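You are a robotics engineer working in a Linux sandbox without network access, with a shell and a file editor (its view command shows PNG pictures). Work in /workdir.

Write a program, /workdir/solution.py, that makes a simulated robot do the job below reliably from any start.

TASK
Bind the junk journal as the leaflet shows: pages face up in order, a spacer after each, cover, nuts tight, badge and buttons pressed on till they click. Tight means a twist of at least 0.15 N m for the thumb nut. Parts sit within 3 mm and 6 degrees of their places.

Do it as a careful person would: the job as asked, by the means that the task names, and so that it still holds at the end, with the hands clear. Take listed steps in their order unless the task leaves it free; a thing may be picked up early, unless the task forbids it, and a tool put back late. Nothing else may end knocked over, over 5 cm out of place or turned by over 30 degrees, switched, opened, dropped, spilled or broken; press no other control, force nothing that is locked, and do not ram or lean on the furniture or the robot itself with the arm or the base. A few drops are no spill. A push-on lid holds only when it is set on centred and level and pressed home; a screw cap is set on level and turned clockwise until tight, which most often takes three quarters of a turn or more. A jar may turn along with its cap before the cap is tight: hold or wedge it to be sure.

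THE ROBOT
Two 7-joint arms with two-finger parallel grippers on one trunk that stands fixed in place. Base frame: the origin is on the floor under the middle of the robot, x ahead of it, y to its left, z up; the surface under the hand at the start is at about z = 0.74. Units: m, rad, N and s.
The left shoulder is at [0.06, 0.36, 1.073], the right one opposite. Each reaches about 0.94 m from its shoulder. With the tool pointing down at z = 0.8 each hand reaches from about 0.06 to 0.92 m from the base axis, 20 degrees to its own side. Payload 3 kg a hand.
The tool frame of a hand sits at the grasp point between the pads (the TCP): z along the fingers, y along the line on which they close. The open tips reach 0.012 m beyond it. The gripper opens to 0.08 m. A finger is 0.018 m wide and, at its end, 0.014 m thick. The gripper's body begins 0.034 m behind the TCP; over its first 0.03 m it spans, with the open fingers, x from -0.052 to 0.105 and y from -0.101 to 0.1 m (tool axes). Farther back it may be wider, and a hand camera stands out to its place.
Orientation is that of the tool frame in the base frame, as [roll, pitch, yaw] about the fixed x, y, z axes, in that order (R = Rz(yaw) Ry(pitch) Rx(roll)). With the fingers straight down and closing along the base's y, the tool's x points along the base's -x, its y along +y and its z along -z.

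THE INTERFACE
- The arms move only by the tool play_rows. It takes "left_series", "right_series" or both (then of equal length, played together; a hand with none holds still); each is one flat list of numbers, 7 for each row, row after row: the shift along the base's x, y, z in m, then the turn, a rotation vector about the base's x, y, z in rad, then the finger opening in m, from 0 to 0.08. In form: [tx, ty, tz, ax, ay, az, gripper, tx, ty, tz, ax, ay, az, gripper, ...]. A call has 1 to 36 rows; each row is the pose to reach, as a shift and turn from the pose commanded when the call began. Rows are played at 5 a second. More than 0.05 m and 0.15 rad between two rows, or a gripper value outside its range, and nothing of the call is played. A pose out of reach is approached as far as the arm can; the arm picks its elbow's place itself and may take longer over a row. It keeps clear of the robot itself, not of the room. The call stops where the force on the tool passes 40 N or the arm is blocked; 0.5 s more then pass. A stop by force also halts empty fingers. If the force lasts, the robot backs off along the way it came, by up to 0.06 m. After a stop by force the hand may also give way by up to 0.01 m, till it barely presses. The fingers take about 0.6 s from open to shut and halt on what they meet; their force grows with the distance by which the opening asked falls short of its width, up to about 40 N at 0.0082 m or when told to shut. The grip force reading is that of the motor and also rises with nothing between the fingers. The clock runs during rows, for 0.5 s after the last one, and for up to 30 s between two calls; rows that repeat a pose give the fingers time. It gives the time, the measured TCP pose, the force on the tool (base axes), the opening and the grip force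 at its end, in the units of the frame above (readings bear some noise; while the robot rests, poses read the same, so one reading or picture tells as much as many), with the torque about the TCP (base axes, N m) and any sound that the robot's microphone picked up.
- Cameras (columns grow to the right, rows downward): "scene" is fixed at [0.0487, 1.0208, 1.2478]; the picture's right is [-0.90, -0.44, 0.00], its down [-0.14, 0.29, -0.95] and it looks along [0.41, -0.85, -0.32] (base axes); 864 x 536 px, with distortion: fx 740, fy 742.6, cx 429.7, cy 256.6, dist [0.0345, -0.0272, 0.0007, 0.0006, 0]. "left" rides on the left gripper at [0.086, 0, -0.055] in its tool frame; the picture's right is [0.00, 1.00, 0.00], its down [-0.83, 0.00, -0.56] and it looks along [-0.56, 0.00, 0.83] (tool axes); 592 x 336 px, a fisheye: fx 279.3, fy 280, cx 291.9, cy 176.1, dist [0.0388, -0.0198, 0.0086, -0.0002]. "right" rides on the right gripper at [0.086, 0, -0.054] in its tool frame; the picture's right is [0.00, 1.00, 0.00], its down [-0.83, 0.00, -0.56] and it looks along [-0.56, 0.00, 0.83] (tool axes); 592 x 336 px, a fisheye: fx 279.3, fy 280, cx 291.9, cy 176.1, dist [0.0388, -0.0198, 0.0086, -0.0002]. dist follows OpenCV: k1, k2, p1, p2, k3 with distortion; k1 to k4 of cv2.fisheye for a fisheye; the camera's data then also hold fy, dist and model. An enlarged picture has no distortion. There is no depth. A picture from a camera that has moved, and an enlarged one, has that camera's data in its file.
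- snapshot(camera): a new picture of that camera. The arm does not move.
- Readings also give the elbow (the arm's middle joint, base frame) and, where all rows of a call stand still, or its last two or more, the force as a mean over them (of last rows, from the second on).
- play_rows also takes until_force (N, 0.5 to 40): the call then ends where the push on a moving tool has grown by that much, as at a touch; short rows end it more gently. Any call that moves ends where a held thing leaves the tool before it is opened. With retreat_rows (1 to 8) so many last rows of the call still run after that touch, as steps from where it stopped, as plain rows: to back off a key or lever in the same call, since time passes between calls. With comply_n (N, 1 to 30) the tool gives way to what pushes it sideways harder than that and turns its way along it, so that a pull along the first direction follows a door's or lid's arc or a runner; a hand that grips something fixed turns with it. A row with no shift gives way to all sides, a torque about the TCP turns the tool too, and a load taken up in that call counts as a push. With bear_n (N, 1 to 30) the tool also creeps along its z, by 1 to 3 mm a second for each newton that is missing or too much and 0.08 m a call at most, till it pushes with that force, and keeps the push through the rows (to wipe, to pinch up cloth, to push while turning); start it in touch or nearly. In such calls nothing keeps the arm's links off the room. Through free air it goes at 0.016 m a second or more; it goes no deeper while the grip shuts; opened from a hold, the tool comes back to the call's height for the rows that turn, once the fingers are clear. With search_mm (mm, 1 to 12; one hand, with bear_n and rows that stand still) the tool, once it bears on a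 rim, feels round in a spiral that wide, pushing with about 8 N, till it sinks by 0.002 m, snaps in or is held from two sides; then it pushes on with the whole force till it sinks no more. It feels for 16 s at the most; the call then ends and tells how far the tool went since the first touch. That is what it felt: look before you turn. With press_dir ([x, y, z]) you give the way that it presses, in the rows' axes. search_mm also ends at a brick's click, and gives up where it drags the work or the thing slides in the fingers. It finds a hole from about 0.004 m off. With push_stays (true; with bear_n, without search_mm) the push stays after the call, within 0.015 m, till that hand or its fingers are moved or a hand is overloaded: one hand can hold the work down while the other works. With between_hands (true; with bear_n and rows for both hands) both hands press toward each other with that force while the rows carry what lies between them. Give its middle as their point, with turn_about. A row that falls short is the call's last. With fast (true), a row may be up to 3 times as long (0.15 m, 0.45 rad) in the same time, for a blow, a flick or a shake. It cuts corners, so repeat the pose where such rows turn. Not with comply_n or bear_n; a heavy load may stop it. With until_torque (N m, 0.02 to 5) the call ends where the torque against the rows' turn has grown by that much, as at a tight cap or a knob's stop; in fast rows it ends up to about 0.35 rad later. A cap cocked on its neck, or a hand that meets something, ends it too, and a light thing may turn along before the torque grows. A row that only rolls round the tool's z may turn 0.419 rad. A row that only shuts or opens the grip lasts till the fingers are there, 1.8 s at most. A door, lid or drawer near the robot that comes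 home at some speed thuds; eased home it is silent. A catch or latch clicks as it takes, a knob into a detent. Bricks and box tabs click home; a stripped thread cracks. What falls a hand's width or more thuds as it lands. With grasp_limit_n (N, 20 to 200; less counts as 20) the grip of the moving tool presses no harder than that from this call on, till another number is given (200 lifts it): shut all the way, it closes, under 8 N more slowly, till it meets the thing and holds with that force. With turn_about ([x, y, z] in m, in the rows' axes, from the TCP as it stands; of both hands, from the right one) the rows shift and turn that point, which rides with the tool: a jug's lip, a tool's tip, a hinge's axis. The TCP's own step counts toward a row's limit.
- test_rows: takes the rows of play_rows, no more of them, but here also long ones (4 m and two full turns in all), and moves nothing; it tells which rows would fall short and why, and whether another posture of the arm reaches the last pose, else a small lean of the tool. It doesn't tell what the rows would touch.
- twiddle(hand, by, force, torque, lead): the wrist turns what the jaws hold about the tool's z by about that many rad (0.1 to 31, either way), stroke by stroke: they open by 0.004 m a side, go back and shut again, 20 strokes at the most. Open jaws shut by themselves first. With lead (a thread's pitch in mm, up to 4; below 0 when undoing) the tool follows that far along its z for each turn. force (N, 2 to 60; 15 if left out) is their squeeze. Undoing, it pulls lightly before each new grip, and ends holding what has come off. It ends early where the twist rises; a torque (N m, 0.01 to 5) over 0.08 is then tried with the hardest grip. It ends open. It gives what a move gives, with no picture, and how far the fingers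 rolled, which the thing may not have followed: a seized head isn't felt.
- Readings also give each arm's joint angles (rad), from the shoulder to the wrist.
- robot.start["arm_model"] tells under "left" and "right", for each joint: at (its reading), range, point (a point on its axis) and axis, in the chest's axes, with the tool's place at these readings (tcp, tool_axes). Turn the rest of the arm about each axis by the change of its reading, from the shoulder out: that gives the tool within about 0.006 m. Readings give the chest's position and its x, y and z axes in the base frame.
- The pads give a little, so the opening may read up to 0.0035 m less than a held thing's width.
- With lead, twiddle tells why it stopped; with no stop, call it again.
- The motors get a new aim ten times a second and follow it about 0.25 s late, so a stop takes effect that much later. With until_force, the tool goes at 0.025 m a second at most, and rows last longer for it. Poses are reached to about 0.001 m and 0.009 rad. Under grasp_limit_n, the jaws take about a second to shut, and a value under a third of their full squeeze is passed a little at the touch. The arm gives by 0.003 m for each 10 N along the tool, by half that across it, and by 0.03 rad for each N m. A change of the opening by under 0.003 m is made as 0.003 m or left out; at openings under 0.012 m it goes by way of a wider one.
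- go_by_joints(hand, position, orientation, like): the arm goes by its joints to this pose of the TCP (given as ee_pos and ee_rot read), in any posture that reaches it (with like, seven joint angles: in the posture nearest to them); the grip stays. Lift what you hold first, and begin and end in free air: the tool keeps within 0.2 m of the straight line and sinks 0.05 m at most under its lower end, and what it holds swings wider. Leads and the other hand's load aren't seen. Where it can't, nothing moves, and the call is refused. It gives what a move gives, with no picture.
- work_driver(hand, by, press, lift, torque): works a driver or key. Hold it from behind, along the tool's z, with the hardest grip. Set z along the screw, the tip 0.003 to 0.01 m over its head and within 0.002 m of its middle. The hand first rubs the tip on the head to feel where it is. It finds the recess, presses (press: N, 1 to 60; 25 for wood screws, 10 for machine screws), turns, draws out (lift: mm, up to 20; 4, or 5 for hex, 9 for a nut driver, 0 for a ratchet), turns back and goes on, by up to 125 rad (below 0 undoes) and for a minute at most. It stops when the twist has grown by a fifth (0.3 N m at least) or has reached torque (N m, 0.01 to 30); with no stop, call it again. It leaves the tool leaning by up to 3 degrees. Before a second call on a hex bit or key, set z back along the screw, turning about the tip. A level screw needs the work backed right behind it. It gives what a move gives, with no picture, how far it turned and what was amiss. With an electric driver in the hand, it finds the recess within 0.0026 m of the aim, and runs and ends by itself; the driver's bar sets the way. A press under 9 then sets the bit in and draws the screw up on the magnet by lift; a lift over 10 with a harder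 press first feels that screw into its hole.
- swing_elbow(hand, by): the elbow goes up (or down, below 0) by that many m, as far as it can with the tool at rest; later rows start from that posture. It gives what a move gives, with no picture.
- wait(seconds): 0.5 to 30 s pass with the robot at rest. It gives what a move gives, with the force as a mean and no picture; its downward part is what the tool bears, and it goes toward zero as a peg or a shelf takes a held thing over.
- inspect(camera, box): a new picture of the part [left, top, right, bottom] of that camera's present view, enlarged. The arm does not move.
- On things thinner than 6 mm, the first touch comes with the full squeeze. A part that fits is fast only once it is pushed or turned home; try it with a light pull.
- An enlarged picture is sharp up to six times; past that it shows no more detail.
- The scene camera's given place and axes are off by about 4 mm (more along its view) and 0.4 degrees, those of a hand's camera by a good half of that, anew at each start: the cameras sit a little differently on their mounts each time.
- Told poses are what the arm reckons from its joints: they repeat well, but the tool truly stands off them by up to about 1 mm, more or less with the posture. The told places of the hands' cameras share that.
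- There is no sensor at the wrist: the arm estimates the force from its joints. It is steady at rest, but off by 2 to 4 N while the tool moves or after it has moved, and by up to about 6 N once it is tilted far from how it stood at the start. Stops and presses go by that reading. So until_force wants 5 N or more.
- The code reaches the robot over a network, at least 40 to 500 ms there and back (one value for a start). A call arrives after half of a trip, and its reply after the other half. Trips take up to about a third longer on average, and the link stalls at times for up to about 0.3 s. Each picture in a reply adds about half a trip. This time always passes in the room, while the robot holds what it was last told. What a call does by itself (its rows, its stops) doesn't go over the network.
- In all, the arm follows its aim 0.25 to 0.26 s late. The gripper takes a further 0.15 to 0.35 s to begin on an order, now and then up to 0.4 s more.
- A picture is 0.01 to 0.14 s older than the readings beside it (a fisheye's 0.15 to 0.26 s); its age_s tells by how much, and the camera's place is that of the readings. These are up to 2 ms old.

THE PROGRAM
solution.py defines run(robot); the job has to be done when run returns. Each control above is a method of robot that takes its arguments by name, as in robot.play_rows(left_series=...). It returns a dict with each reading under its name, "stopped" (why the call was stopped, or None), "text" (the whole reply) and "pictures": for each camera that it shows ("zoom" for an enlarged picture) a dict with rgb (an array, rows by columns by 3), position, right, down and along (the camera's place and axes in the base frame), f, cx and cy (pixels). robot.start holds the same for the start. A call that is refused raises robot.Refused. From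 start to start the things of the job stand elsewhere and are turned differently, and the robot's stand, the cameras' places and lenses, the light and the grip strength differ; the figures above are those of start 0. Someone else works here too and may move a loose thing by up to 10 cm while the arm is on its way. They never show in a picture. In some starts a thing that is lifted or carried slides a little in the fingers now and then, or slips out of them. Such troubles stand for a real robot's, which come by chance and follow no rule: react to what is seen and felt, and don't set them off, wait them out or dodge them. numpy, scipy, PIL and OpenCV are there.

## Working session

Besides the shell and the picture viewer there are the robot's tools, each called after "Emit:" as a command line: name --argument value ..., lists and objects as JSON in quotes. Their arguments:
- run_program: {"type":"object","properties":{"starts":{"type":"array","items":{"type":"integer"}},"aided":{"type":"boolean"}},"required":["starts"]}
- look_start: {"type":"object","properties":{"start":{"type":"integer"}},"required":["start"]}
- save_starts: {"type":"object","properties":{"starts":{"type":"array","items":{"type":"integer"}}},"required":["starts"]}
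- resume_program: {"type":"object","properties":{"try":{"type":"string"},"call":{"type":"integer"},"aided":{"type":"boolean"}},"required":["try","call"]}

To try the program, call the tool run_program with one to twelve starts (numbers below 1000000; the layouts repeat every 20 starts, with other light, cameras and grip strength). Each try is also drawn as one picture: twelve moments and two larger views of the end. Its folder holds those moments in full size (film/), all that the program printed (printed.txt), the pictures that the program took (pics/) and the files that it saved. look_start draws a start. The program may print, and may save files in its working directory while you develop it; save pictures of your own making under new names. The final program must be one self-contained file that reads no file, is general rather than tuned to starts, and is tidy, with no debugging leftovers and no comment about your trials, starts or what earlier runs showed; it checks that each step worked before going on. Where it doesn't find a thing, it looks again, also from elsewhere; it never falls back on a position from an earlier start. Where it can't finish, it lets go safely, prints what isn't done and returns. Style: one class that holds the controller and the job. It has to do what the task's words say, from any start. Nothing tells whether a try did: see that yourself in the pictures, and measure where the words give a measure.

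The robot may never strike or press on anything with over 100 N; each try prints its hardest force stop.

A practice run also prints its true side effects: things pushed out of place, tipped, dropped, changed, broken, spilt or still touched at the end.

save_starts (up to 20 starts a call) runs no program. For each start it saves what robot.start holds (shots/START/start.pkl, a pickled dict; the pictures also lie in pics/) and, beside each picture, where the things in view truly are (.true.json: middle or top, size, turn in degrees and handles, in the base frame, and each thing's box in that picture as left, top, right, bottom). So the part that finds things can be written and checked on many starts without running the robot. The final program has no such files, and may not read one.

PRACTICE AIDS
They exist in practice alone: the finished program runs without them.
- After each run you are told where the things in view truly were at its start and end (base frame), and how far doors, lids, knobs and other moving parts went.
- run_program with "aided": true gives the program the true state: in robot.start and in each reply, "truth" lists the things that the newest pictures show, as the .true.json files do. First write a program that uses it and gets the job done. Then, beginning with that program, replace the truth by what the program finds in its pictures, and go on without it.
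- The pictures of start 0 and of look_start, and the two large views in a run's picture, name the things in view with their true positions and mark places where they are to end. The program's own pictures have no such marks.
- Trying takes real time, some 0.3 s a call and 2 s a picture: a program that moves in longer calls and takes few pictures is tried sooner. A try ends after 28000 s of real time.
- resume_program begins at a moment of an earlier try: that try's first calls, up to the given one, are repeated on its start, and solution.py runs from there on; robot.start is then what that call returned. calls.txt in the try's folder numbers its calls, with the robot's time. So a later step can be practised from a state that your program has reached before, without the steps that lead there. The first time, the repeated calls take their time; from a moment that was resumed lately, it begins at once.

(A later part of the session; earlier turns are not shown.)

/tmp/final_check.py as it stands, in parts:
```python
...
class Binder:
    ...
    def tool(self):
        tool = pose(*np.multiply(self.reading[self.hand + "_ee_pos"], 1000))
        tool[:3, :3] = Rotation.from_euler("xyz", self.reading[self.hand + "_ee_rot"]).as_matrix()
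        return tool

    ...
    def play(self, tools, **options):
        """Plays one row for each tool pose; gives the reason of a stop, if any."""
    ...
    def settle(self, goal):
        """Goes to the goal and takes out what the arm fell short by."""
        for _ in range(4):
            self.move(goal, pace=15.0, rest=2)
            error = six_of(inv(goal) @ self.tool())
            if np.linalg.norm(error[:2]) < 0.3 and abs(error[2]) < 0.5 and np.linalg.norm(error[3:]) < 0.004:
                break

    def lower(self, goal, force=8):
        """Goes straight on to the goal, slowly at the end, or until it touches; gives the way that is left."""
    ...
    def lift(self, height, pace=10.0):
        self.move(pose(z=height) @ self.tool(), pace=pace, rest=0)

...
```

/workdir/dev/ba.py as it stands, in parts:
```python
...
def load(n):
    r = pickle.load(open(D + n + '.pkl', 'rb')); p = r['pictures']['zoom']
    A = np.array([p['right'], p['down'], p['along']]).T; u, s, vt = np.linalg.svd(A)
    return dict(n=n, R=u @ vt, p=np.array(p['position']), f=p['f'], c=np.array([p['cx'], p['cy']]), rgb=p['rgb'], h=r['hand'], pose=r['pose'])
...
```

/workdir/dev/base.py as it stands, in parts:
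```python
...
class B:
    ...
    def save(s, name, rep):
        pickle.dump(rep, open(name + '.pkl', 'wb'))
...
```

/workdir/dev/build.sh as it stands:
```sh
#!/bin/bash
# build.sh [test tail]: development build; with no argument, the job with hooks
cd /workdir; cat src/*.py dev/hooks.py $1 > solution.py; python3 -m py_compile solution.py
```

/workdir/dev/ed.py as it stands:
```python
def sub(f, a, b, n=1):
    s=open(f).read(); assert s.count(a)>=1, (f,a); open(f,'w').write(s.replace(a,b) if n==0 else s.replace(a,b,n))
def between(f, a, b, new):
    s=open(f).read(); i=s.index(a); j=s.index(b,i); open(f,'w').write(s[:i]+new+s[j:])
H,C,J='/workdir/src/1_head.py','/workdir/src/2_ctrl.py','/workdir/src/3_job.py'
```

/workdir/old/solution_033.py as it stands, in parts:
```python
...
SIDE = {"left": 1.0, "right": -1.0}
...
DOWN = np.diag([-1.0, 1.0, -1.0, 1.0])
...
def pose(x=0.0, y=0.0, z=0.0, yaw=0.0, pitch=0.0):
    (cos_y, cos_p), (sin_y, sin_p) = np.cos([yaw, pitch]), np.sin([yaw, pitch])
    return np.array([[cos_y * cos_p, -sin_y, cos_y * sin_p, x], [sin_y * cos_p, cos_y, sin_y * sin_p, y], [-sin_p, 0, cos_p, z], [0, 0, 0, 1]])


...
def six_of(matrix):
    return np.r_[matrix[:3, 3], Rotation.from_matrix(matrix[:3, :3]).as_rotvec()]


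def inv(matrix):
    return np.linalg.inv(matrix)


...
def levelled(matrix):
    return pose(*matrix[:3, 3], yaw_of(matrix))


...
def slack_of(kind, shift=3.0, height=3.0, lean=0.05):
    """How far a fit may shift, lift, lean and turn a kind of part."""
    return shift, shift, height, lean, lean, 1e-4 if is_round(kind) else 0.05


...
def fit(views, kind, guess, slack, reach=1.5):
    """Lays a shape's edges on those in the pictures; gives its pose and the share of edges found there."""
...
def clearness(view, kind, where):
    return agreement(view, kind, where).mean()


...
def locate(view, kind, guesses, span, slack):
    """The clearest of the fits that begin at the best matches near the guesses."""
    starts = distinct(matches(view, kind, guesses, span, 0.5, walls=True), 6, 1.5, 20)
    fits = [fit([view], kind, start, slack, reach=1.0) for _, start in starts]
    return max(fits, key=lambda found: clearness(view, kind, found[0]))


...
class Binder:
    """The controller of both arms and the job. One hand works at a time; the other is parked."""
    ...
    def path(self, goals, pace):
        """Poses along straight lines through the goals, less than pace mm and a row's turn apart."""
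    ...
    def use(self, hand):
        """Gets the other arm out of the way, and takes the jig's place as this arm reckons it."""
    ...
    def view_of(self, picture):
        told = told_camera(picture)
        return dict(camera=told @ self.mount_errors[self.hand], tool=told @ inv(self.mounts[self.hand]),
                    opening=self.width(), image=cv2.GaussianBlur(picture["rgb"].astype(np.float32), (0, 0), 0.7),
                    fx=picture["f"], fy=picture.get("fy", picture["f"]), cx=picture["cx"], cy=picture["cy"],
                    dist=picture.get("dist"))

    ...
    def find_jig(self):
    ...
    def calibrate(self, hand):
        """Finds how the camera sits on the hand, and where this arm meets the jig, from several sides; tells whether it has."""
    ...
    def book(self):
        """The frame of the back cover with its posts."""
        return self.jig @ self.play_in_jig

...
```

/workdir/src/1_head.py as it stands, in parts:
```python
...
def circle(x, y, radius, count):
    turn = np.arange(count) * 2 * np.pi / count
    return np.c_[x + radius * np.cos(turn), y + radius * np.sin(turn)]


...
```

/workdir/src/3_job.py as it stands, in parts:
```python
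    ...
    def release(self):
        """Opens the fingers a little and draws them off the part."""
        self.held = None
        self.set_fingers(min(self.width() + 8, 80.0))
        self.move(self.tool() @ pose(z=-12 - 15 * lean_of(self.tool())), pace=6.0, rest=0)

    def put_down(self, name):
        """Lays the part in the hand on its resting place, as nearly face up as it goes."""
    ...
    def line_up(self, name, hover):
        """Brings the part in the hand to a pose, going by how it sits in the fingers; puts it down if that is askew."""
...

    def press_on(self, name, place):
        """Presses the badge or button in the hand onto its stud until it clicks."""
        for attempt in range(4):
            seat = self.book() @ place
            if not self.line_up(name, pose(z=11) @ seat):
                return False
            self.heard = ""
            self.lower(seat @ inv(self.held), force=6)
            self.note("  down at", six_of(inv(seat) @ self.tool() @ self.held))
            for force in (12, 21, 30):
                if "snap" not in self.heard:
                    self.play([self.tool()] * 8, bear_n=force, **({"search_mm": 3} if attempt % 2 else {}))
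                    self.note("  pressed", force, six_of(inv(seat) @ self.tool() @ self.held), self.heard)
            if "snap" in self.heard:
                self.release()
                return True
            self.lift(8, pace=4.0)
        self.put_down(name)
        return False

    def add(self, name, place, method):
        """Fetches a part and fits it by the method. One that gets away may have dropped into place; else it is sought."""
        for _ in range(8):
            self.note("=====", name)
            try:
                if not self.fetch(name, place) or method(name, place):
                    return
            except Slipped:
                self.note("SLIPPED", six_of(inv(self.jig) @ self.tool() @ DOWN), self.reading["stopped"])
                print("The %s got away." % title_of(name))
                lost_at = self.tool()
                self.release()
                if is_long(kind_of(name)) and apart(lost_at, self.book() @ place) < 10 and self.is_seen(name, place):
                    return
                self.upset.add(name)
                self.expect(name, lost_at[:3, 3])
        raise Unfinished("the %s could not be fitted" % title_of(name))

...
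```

View /workdir/dev/sheet.png

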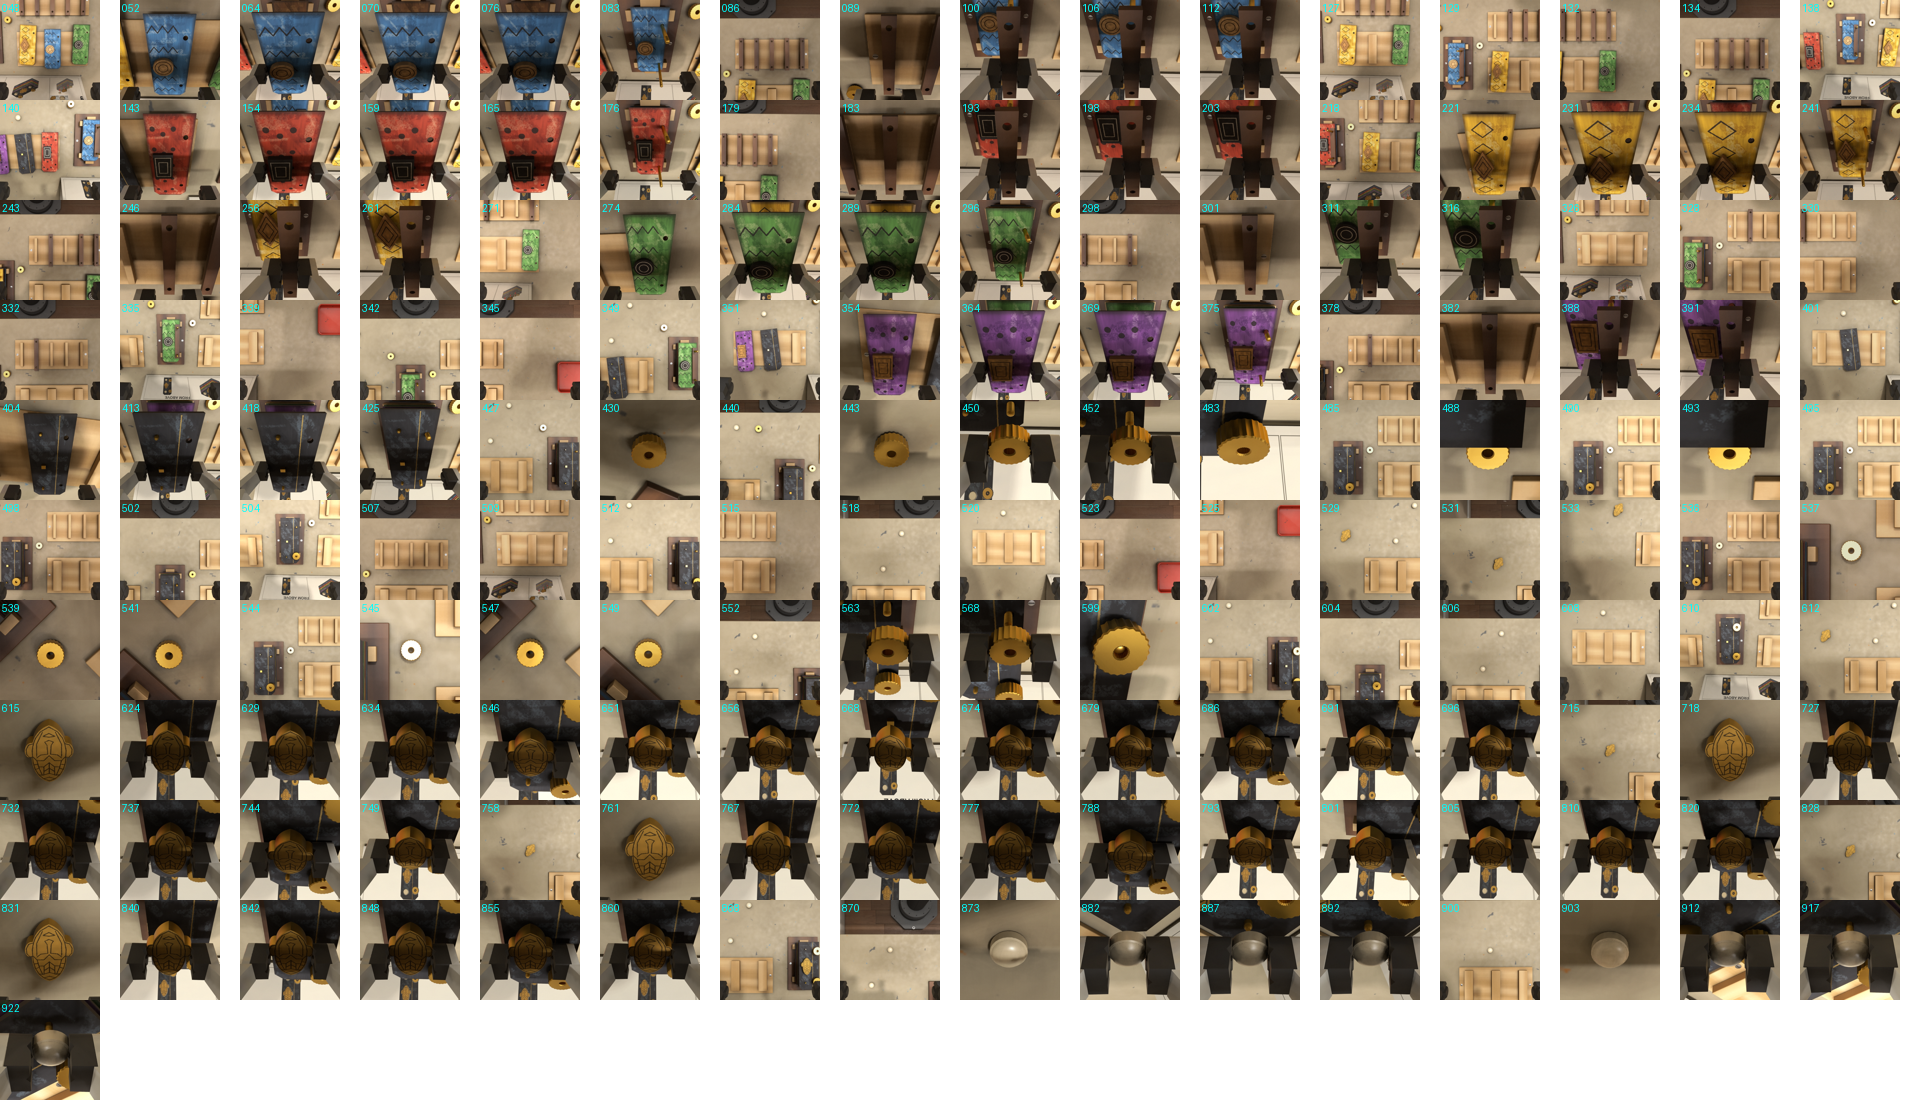

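```bash
cd /workdir; python3 - <<'EOF'
from PIL import Image, ImageDraw
ids = [624, 634, 646, 656, 668, 679, 686, 696, 737, 744, 749, 777, 788, 801, 820, 848, 855, 860]
cols = 6; w, h = 320, 330
sheet = Image.new('RGB', (cols*w, h*3), 'white')
for i, n in enumerate(ids):
    im = Image.open(f'/workdir/runs/033_start820/pics/{n}_zoom.png').convert('RGB'); im.thumbnail((w, h))
    im = im.point(lambda v: int(255*(v/255)**0.6))
    ImageDraw.Draw(im).text((2, 2), str(n), fill='cyan')
    sheet.paste(im, (w*(i % cols), h*(i//cols)))
sheet.save('/workdir/dev/sheet.png')
EOF
awk '$2>1330 && $2<1560' runs/033_start820/calls.txt | awk '{printf "%s:%s:%s ", $1, $2, substr($4,1,4)}'; echo; echo; echo "badge presses in the logged run 025:"; for d in runs/025_start*; do awk '/===== badge/{f=1} /===== button/{f=0} f' $d/log.txt | grep -E "down at|pressed" | sed -E 's/^\[[0-9]+ v[0-9]+\] +//; s/ +/ /g' | cut -c1-62 | tr '\n' '|'; echo; done
```

```text
535:1334.2:twid 536:1335.8:play 537:1337.3:play 538:1338.3:play 539:1340.8:play 540:1341.1:insp 541:1344.2:play 542:1344.5:insp 543:1347.5:play 544:1347.8:insp 545:1351.2:play 546:1351.5:insp 547:1354.6:play 548:1354.9:insp 549:1358.2:play 550:1358.5:insp 551:1362.5:play 552:1362.8:insp 553:1364.0:test 554:1367.6:play 555:1367.9:insp 556:1369.9:play 557:1371.4:play 558:1372.8:play 559:1374.2:play 560:1377.1:play 561:1378.9:play 562:1380.6:play 563:1385.2:play 564:1385.6:insp 565:1387.3:play 566:1388.8:play 567:1390.2:play 568:1391.7:play 569:1392.0:insp 570:1393.6:play 571:1395.1:play 572:1396.5:play 573:1398.0:play 574:1398.3:insp 575:1400.1:play 576:1401.5:play 577:1403.0:play 578:1404.4:play 579:1406.8:play 580:1408.3:play 581:1410.8:play 582:1413.2:play 583:1415.6:play 584:1417.1:play 585:1417.4:insp 586:1419.2:play 587:1420.7:play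 588:1422.1:play 589:1423.5:play 590:1423.9:insp 591:1425.7:play 592:1427.2:play 593:1428.6:play 594:1430.0:play 595:1430.4:insp 596:1432.0:play 597:1433.5:play 598:1434.9:play 599:1436.3:play 600:1438.6:play 601:1440.4:play 602:1448.6:play 603:1465.8:play 604:1482.8:play 605:1484.2:play 606:1486.3:play 607:1486.6:insp 608:1488.5:play 609:1490.0:play 610:1491.4:play 611:1492.9:play 612:1493.2:insp 613:1494.9:play 614:1496.3:play 615:1497.8:play 616:1499.2:play 617:1499.5:insp 618:1502.0:play 619:1503.5:play 620:1506.0:play 621:1508.4:play 622:1510.9:play 623:1512.3:play 624:1512.7:insp 625:1514.3:play 626:1515.7:play 627:1517.2:play 628:1518.6:play 629:1519.0:insp 630:1520.6:play 631:1522.0:play 632:1523.5:play 633:1524.9:play 634:1525.3:insp 635:1526.9:play 636:1528.4:play 637:1529.8:play 638:1531.2:play 639:1533.4:play 640:1535.1:play 641:1544.9:play 642:1554.6:play 

badge presses in the logged run 025:
down at [ 0.53 -0.02 3.31 -0. 0. -0. ]|pressed 12 [ 2.18 0.51 3.01 0. -0. -0. ] |pressed 21 [ 2.9 1.08 2.51 0.01 -0. -0. ] |pressed 30 [ 4.29 1.32 2.12 0. -0.01 -0.01] |down at [-0.08 0.19 -0.07 0. 0. -0. ]|pressed 12 [-0.37 -1.08 0.75 0.01 -0.01 -0. ] |pressed 21 [-0.16 0.09 -1.07 0.01 -0. -0.01] snap|
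down at [0.25 0.38 0.93 0. 0. 0. ]|pressed 12 [ 0.58 0.22 0.03 -0. -0. -0. ] |pressed 21 [-0.1 0.51 -0.37 0.01 0. -0. ] snap|
down at [-0.1 0.34 1. -0. -0. -0.01]|pressed 12 [ 0.43 0.48 0.4 0. -0.01 -0. ] |pressed 21 [ 0.2 0.46 -0.2 -0. -0. 0. ] snap|
down at [ 0.2 0.05 0.99 -0. -0. -0. ]|pressed 12 [ 0.71 0.75 0.19 -0. -0. -0. ] |pressed 21 [ 0.21 0.62 -0.71 0. -0. -0. ] snap|
down at [0.33 0.51 1.68 0. 0. 0. ]|pressed 12 [ 0.96 0.2 0.78 0. -0. 0. ] |pressed 21 [ 1.06 0.88 0.08 0.01 -0. 0. ] snap|
down at [ 0.08 0.46 1.09 -0. -0. -0. ]|pressed 12 [ 0.33 0.56 0.29 -0. -0. -0. ] |pressed 21 [ 0.23 1.01 -0.71 -0. -0. -0. ] snap|
down at [-0.03 0.32 1.16 -0. -0. 0. ]|pressed 12 [ 0.36 0.95 0.46 0. -0. 0. ] |pressed 21 [ 0.08 0.55 -0.84 0. -0.01 0. ] snap|
down at [-0.55 0.82 0.63 0. -0. -0. ]|pressed 12 [ 0.3 0.45 -0.06 0. -0. -0. ] |pressed 21 [ 0.4 0.72 -1.26 0. -0. -0. ] snap|
down at [ 0.27 0.51 0.05 0. -0. 0. ]|pressed 12 [ 0.63 0.51 -0.25 0. -0.01 0. ] |pressed 21 [ 0.83 1.14 -0.95 0. -0.01 0. ] snap|
down at [ 0.35 -0.53 3.13 0. -0. -0. ]|pressed 12 [ 1.19 0.32 2.53 0. -0.01 -0. ] |pressed 21 [ 1.36 0.72 -1.07 0. -0. -0. ] snap|
down at [-0.26 0.17 3.32 -0.01 -0. 0. ]|pressed 12 [ 1.04 0.3 0.12 -0. -0. -0. ] |pressed 21 [ 0.54 0.51 -0.68 0. -0. 0. ] snap|
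down at [-0.19 0.19 0.37 -0. 0. 0. ]|pressed 12 [ 0.37 0.63 0.47 -0. -0. 0. ] |pressed 21 [ 0.47 0.56 -0.73 0. -0. -0. ] snap|
```

View /workdir/dev/sheet.png

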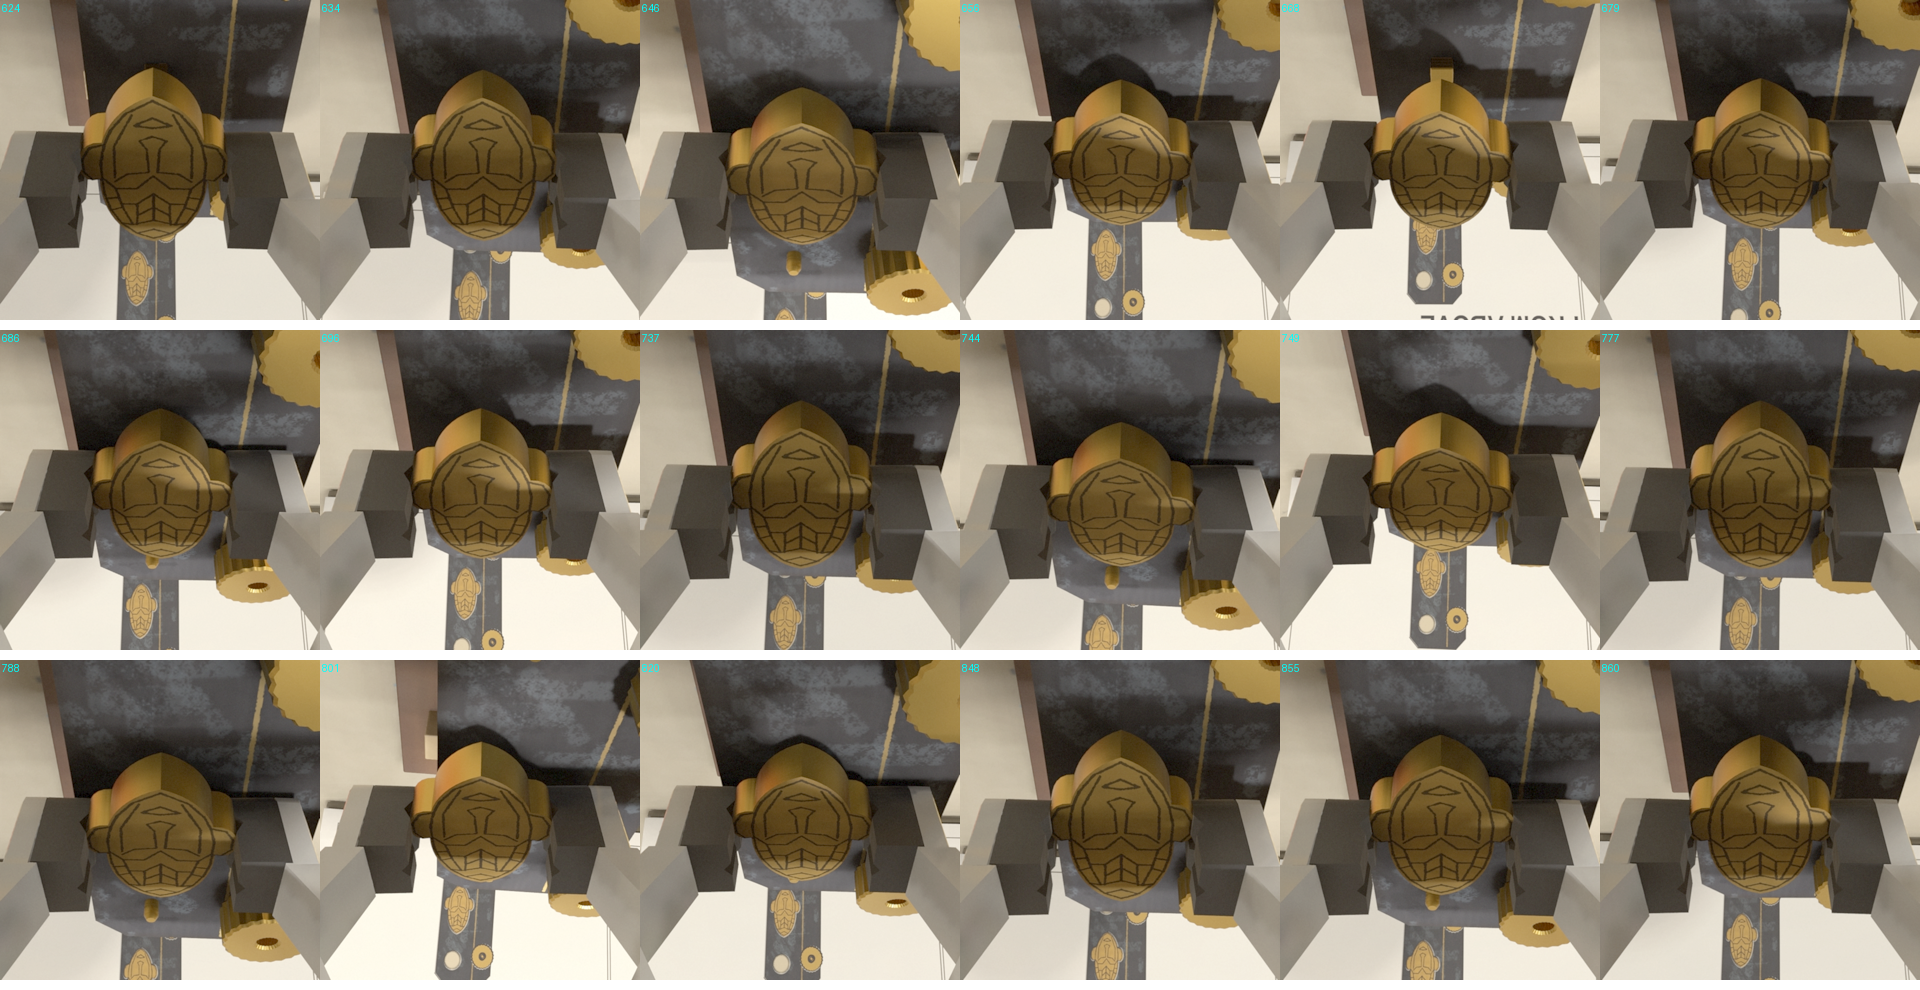

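Emit:
save_starts --starts '[820]'

```text
shots/820: start.pkl, pics/000_scene.true.json, pics/000_right.true.json, pics/000_left.true.json
```

```bash
cd /workdir; ls runs/033_start820/pics | grep png | head -20 | tr '\n' ' '; cat runs/033_start820/pics/634_zoom.json; echo; echo "cover fit + button presses in 025:"; for d in runs/025_start*; do grep -E "seen\? cover" $d/log.txt | tail -1 | sed -E 's/^\[[0-9]+ v[0-9]+\] +//; s/ +/ /g' | cut -c1-70 | tr '\n' '|'; grep -E "seen\? nut" $d/log.txt | sed -E 's/^\[[0-9]+ v[0-9]+\] +//; s/ +/ /g' | cut -c6-30 | tr '\n' '|'; awk '/===== badge/{f=1} f' $d/log.txt | grep -E "down at" | sed -E 's/^\[[0-9]+ v[0-9]+\] +//; s/ +/ /g' | cut -c9-27 | tr '\n' '|'; echo; done
```

```text
000_left.png 000_right.png 000_scene.png 003_right.png 005_zoom.png 007_zoom.png 010_zoom.png 013_zoom.png 015_zoom.png 018_zoom.png 027_zoom.png 030_zoom.png 033_zoom.png 035_zoom.png 038_zoom.png 046_zoom.png 048_zoom.png 052_zoom.png 064_zoom.png 070_zoom.png {"position": [0.5437, -0.0545, 0.883], "right": [0.0161, 0.9992, -0.0354], "down": [0.8185, 0.0073, 0.5746], "along": [0.5743, -0.0382, -0.8177], "f": 857.2, "cx": 301.0, "cy": 17.4, "age_s": 0.213}
cover fit + button presses in 025:
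seen? cover [ 0.3 -0.01 -0.99 0.34 0.2 0.48] 0.93 0.75| nut [-0.61 0.71 -0.61 -0| nut [-0.72 0.12 -0.14 -0|[ 0.53 -0.02 3.31 -|[-0.08 0.19 -0.07 0|[-0.16 0.3 0.52 -0.|[ 0.75 0.14 1.03 0.|
seen? cover [ 0.02 0.18 -1.02 0.38 0.09 0.02] 0.9 0.76| nut [-0.51 0.81 -0.56 -0| nut [-0.36 -0.02 -0.31 -|[0.25 0.38 0.93 0. |[ 0.02 -0.04 0.85 0|[ 0.06 -0.24 0.99 -|
seen? cover [ 0.15 0.04 -1.15 0.34 0.09 0.26] 0.87 0.68| nut [-0.73 0.69 -0.57 -0| nut [-0.56 0.05 0.03 -0.|[-0.1 0.34 1. -0. -|[-0.12 0.33 0.69 0.|[ 0.34 -0.17 0.89 0|
seen? cover [-0.45 -0.33 -1.39 0.38 0.08 0.12] 0.92 0.77| nut [-0.12 0.55 -0.24 -0| nut [-0.06 0.2 0.16 -0.0|[ 0.2 0.05 0.99 -0.|[-0.21 0.34 0.83 0.|[ 0.44 0.04 0.86 0.|
seen? cover [ 0.24 0.39 -0.48 0.04 0.33 0.19] 0.81 0.63| nut [-0.02 0.18 -0.12 -0| nut [-0.06 0.09 0.04 0.0|[0.33 0.51 1.68 0. |[ 0.61 0.85 0.96 -0|[ 0.61 -0.17 1.29 -|
seen? cover [-0.25 -0.26 -0.73 0.38 0.59 -0.25] 0.71 0.58| nut [-0.51 0.16 -0.47 -0| nut [-0.85 0.29 -0.11 -0|[ 0.08 0.46 1.09 -0|[-0.03 0.27 0.38 0.|[ 0.3 -0. 0.72 -0. |
seen? cover [ 0.28 0.43 -1.01 0.32 0.23 0.29] 0.96 0.8| nut [-0.28 0.44 -0.41 -0| nut [-0.05 -0.69 -0.31 0|[-0.03 0.32 1.16 -0|[0.28 0.34 0.51 0. |[ 0.23 0.01 1.1 -0.|
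seen? cover [-0.35 0.43 -1.14 0.38 0.08 0.22] 0.88 0.73| nut [-0.39 -0.16 -0.49 0| nut [-0.57 -0.07 0.06 -0|[-0.55 0.82 0.63 0.|[-0.35 0.42 0.76 -0|[ 0.78 -0.02 0.99 0|
seen? cover [-0.27 -0.44 -0.2 -0. 0.3 -0.2 ] 0.72 0.58| nut [-0.18 -0.14 -0.25 -| nut [-0.14 0.17 -0.08 -0|[ 0.27 0.51 0.05 0.|[ 0.29 0.63 0.76 -0|[ 0.49 0.36 0.6 0. |
seen? cover [-0.25 -0.4 -1.07 0.38 0.18 -0.11] 0.93 0.78| nut [-0.39 0.56 -0.39 -0| nut [-0.22 0.35 -0.22 -0|[ 0.35 -0.53 3.13 0|[ 0.18 0.3 1.32 -0.|[-0.15 0.22 4.52 0.|
seen? cover [-0.19 -0.12 0.06 -0.11 0.35 -0.22] 0.66 0.51| nut [-0.58 0.49 -0.73 -0| nut [-0.52 0.72 -0.02 -0|[-0.26 0.17 3.32 -0|[-0.16 0.68 0.79 -0|[ 0.01 -0.05 0.81 -|
seen? cover [ 0.23 0.15 -1.19 0.3 0.11 0.06] 0.9 0.75| nut [-0.62 0.5 -0.5 -0.0| nut [-0.11 0.14 -0.31 -0|[-0.19 0.19 0.37 -0|[0.26 0.25 0.43 0. |[ 0.55 0.37 1.05 -0|
```

```bash
cd /workdir; cat > dev/replay820.py <<'EOF'
import sys, json, pickle, types
sys.path.insert(0, '/workdir/old')
from solution_033 import *
from PIL import Image
np.set_printoptions(precision=2, suppress=True, linewidth=200)
D = '/workdir/runs/033_start820/pics/'
def pic(n, cam='zoom'):
    p = json.load(open(f'{D}{n:03d}_{cam}.json')); p['rgb'] = np.array(Image.open(f'{D}{n:03d}_{cam}.png').convert('RGB')); return p
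robot = types.SimpleNamespace(start=pickle.load(open('/workdir/shots/820/start.pkl', 'rb')), snapshot=lambda camera: {'pictures': {camera: pic(3, 'right')}})
b = Binder(robot)
queue = [5, 7, 10, 13, 15, 18, 27, 30, 33, 35, 38]
b.close_up = lambda points: b.view_of(pic(queue.pop(0)))
b.aim = b.travel = lambda *a: None
b.park = lambda: None
b.feel = lambda spot: 0.0
b.find_jig(); print(b.calibrate('right'), b.calibrate('left'))
for h in SIDE: print(h, six_of(b.jig_for[h]) * [1,1,1,57.3,57.3,57.3], six_of(b.mount_errors[h]) * [1,1,1,57.3,57.3,57.3])
b.use('right')
S = [1, 1, 1, 57.3, 57.3, 57.3]
v = b.view_of(pic(425))
posts, share = fit([v], "posts", b.book(), (0.5, 0.5, 1e-3, 1e-5, 1e-5, 0.005), reach=1.0)
print('posts', six_of(inv(b.jig) @ posts) * S, share)
if share > 0.7: b.play_in_jig = levelled(inv(b.jig) @ posts)
cover = b.book() @ pose(z=62.5); seat = b.book() @ pose(0, -9, 66.5)
w, s = fit([v], 'cover', cover, (0.3, 0.3, 0.2, 0.002, 0.002, 0.004), reach=0.8); print('cover 425', six_of(inv(cover) @ w) * S, s)
for n in (624, 629, 634, 646, 651, 656, 668, 679, 727, 737, 744, 767, 777, 788, 840, 848, 855, 860):
    v = b.view_of(pic(n)); v['opening'] = 30.5
    guess = v['tool'] @ DOWN @ pose(3.5, 0, -14)
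    gs = [guess @ pose(z=d, pitch=p) for d in (0, 2, -2, -4) for p in np.radians(sorted(range(-18, 19, 3), key=abs))]
    w, s = locate(v, 'badge', gs, 10, slack_of('badge', 2.0, 1.0, 0.03))
    print(n, 'tool', (six_of(inv(seat) @ v['tool'] @ DOWN) * S), 'held', six_of(DOWN @ inv(v['tool']) @ w) * S, 'on seat', (six_of(inv(seat) @ w) * S)[:3], round(s, 2), round(clearness(v, 'badge', w), 2))
EOF
python3 dev/replay820.py
```

```text
True True
left [630.33 -52.11 740.11   0.     0.    -0.29] [1.07 1.04 1.76 0.13 0.13 0.09]
right [630.16 -50.56 739.71   0.     0.    -0.08] [ 0.48  1.37 -1.06 -0.22 -0.18 -0.12]
posts [ 0.63  0.47 -0.   -0.    0.   -0.1 ] 0.8043478260869565
cover 425 [ 0.09  0.19 -0.89  0.32  0.11  0.18] 0.9027777777777778
624 tool [-0.15  0.46 37.2   0.2  -0.02  0.01] held [  0.07  -0.8  -13.33   0.53  -1.55   0.51] on seat [-0.08 -0.3  23.87] 0.97 0.77
629 tool [ 0.4   1.43 24.91 -0.33  1.17 -0.41] held [  0.79  -0.8  -14.25   0.45  -1.28   0.54] on seat [ 0.89  0.54 10.66] 0.98 0.76
634 tool [-0.22  2.51 24.14 -2.08 -0.84 -0.73] held [  0.08  -0.95 -13.64   0.09  -0.89   0.05] on seat [ 0.05  1.07 10.54] 1.0 0.77
646 tool [ 2.43  1.49 11.93  0.03  0.63 -0.47] held [  0.23  -0.88 -10.99   0.11   5.29   0.43] on seat [2.54 0.61 0.94] 0.96 0.75
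651 tool [-1.    0.87 21.71 -0.52 -4.27  0.  ] held [ -0.55  -0.99 -10.14  -0.12   5.52  -0.14] on seat [-0.8  -0.21 11.57] 0.96 0.79
656 tool [ 0.09  0.48 20.55  0.08 -5.61 -0.02] held [ -0.58  -0.99 -10.15  -0.1    5.57  -0.11] on seat [ 0.5  -0.49 10.39] 0.93 0.76
668 tool [ 0.13  0.47 33.33  0.18 -5.54 -0.08] held [-0.7  -0.83 -9.36  1.76  4.57  0.77] on seat [ 0.33 -0.32 23.94] 0.87 0.74
679 tool [ 0.16  1.26 20.8  -0.57 -3.88  0.47] held [-0.38 -0.97 -9.82  0.33  3.75 -0.07] on seat [ 0.46  0.18 10.98] 0.96 0.78
727 tool [ 0.02 -0.22 37.64  0.27  0.02 -0.48] held [  0.02  -0.92 -14.09   0.56  -1.26   0.11] on seat [ 0.03 -1.08 23.55] 0.94 0.76
737 tool [ 0.68  2.21 24.34 -1.46 -1.71 -0.13] held [  0.    -1.04 -14.33   0.26  -0.57  -0.36] on seat [ 1.11  0.81 10.05] 0.97 0.75
744 tool [ 4.34  1.74 13.11 -1.44 -1.89  0.33] held [ -0.55  -0.85 -11.1    1.6    7.68   0.07] on seat [4.17 0.61 2.02] 0.99 0.76
767 tool [ 0.56  0.42 37.84  0.06 -0.25 -0.06] held [ -1.07  -0.86 -13.84   0.3   -1.17  -0.07] on seat [-0.46 -0.43 23.99] 0.94 0.76
777 tool [ 2.22  1.69 24.15 -1.02 -1.52  0.38] held [ -0.91  -0.96 -14.1    1.37   0.61  -0.08] on seat [ 1.69  0.48 10.05] 0.85 0.69
788 tool [ 5.41  1.62 12.46 -0.4  -1.85  0.28] held [ -1.22  -0.82 -11.11   0.92   7.98  -0.02] on seat [4.56 0.72 1.32] 0.97 0.74
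840 tool [ 0.1   1.02 38.14 -0.15 -0.19 -0.26] held [ -0.54  -0.81 -14.55   0.64  -1.42   0.29] on seat [-0.4   0.17 23.59] 0.96 0.76
848 tool [ 0.85  1.87 25.54 -1.67 -1.11 -0.35] held [  0.18  -0.83 -15.49   0.6   -1.1    0.31] on seat [ 1.32  0.58 10.09] 0.96 0.75
855 tool [ 5.27  2.3  17.49 -1.35 -1.8  -0.01] held [ -0.03  -0.88 -15.45  -0.16   3.19   0.03] on seat [5.72 1.06 2.06] 0.97 0.75
860 tool [ 1.07  0.74 25.33  0.16 -3.76  0.36] held [ -0.6   -0.92 -15.05  -0.2    3.28   0.14] on seat [ 1.46 -0.14 10.27] 0.96 0.77
```

```bash
cd /workdir; cp -r src old/src_033; cat > /tmp/e.py <<'EOF'
import sys; sys.path.insert(0,'/workdir/dev')
from ed import *
between(J, '    def press_on(self, name, place):', '    def add(self, name, place, method):', '''    def find_stud(self, seat):
        """Sets the part in the hand lightly on its seat, and then round it; tells whether it has sunk over the stud."""
        for x, y in [(0, 0), *circle(0, 0, -1.0, 6), *circle(0, 0, -2.0, 10), (0, 0)]:
            goal = pose(x, y) @ seat @ inv(self.held)
            if self.tool()[2, 3] < goal[2, 3] + 8:
                self.lift(7, pace=4.0)
                self.settle(pose(z=8) @ goal)
            left = self.lower(goal, force=6)
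            self.note("  down at", np.array([x, y]), six_of(inv(seat) @ self.tool() @ self.held)[:3], self.reading[self.hand + "_ft_force"])
            if left < 2.2:
                return True
        return False

    def press_on(self, name, place):
        """Presses the badge or button in the hand onto its stud until it clicks."""
        for attempt in range(4):
            seat = self.book() @ place
            if not self.line_up(name, pose(z=11) @ seat):
                return False
            self.heard = ""
            options = {} if self.find_stud(seat) and attempt % 2 == 0 else {"search_mm": 3}
            for force in (12, 21, 30):
                if "snap" not in self.heard:
                    self.play([self.tool()] * 8, bear_n=force, **options)
                    self.note("  pressed", force, six_of(inv(seat) @ self.tool() @ self.held), self.heard)
            if "snap" in self.heard:
                self.release()
                return True
            self.lift(18, pace=4.0)
        self.put_down(name)
        return False

''')
EOF
python3 /tmp/e.py
cat > dev/t_stud.py <<'EOF'

# ======== test: a short book, then the badge and the buttons with wrong aims
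_steps = Binder.steps
def _short(self):
    s = list(_steps(self)); drop = 4 * 8.5
    return s[:2] + [(n, pose(z=-drop) @ p, m) for n, p, m in s[10:] if n != 'nut']
Binder.steps = _short
Binder.square_up = lambda self, place: None
_press = Binder.press_on; _done = set()
def _press2(self, name, place):
    rng = np.random.default_rng(int(self.jig[0, 3] * 1000) + len(self.fitted))
    def off(r):
        a = rng.uniform(0, 6.3); return pose(r * np.cos(a), r * np.sin(a))
    if name == 'badge' and name not in _done:
        _done.add(name)
        for r in (0, 1.2, 1.7):
            o = off(r); seat = o @ self.book() @ place
            if not self.line_up(name, pose(z=11) @ seat): return False
            self.note('TRIAL', o[:2, 3])
            self.note('FOUND', self.find_stud(seat))
            self.lift(14, pace=4.0)
    o = off(1.4); self.note('FINAL', name, o[:2, 3])
    return _press(self, name, o @ place)
Binder.press_on = _press2
EOF
bash dev/build.sh dev/t_stud.py
```

```text
(no output)
```

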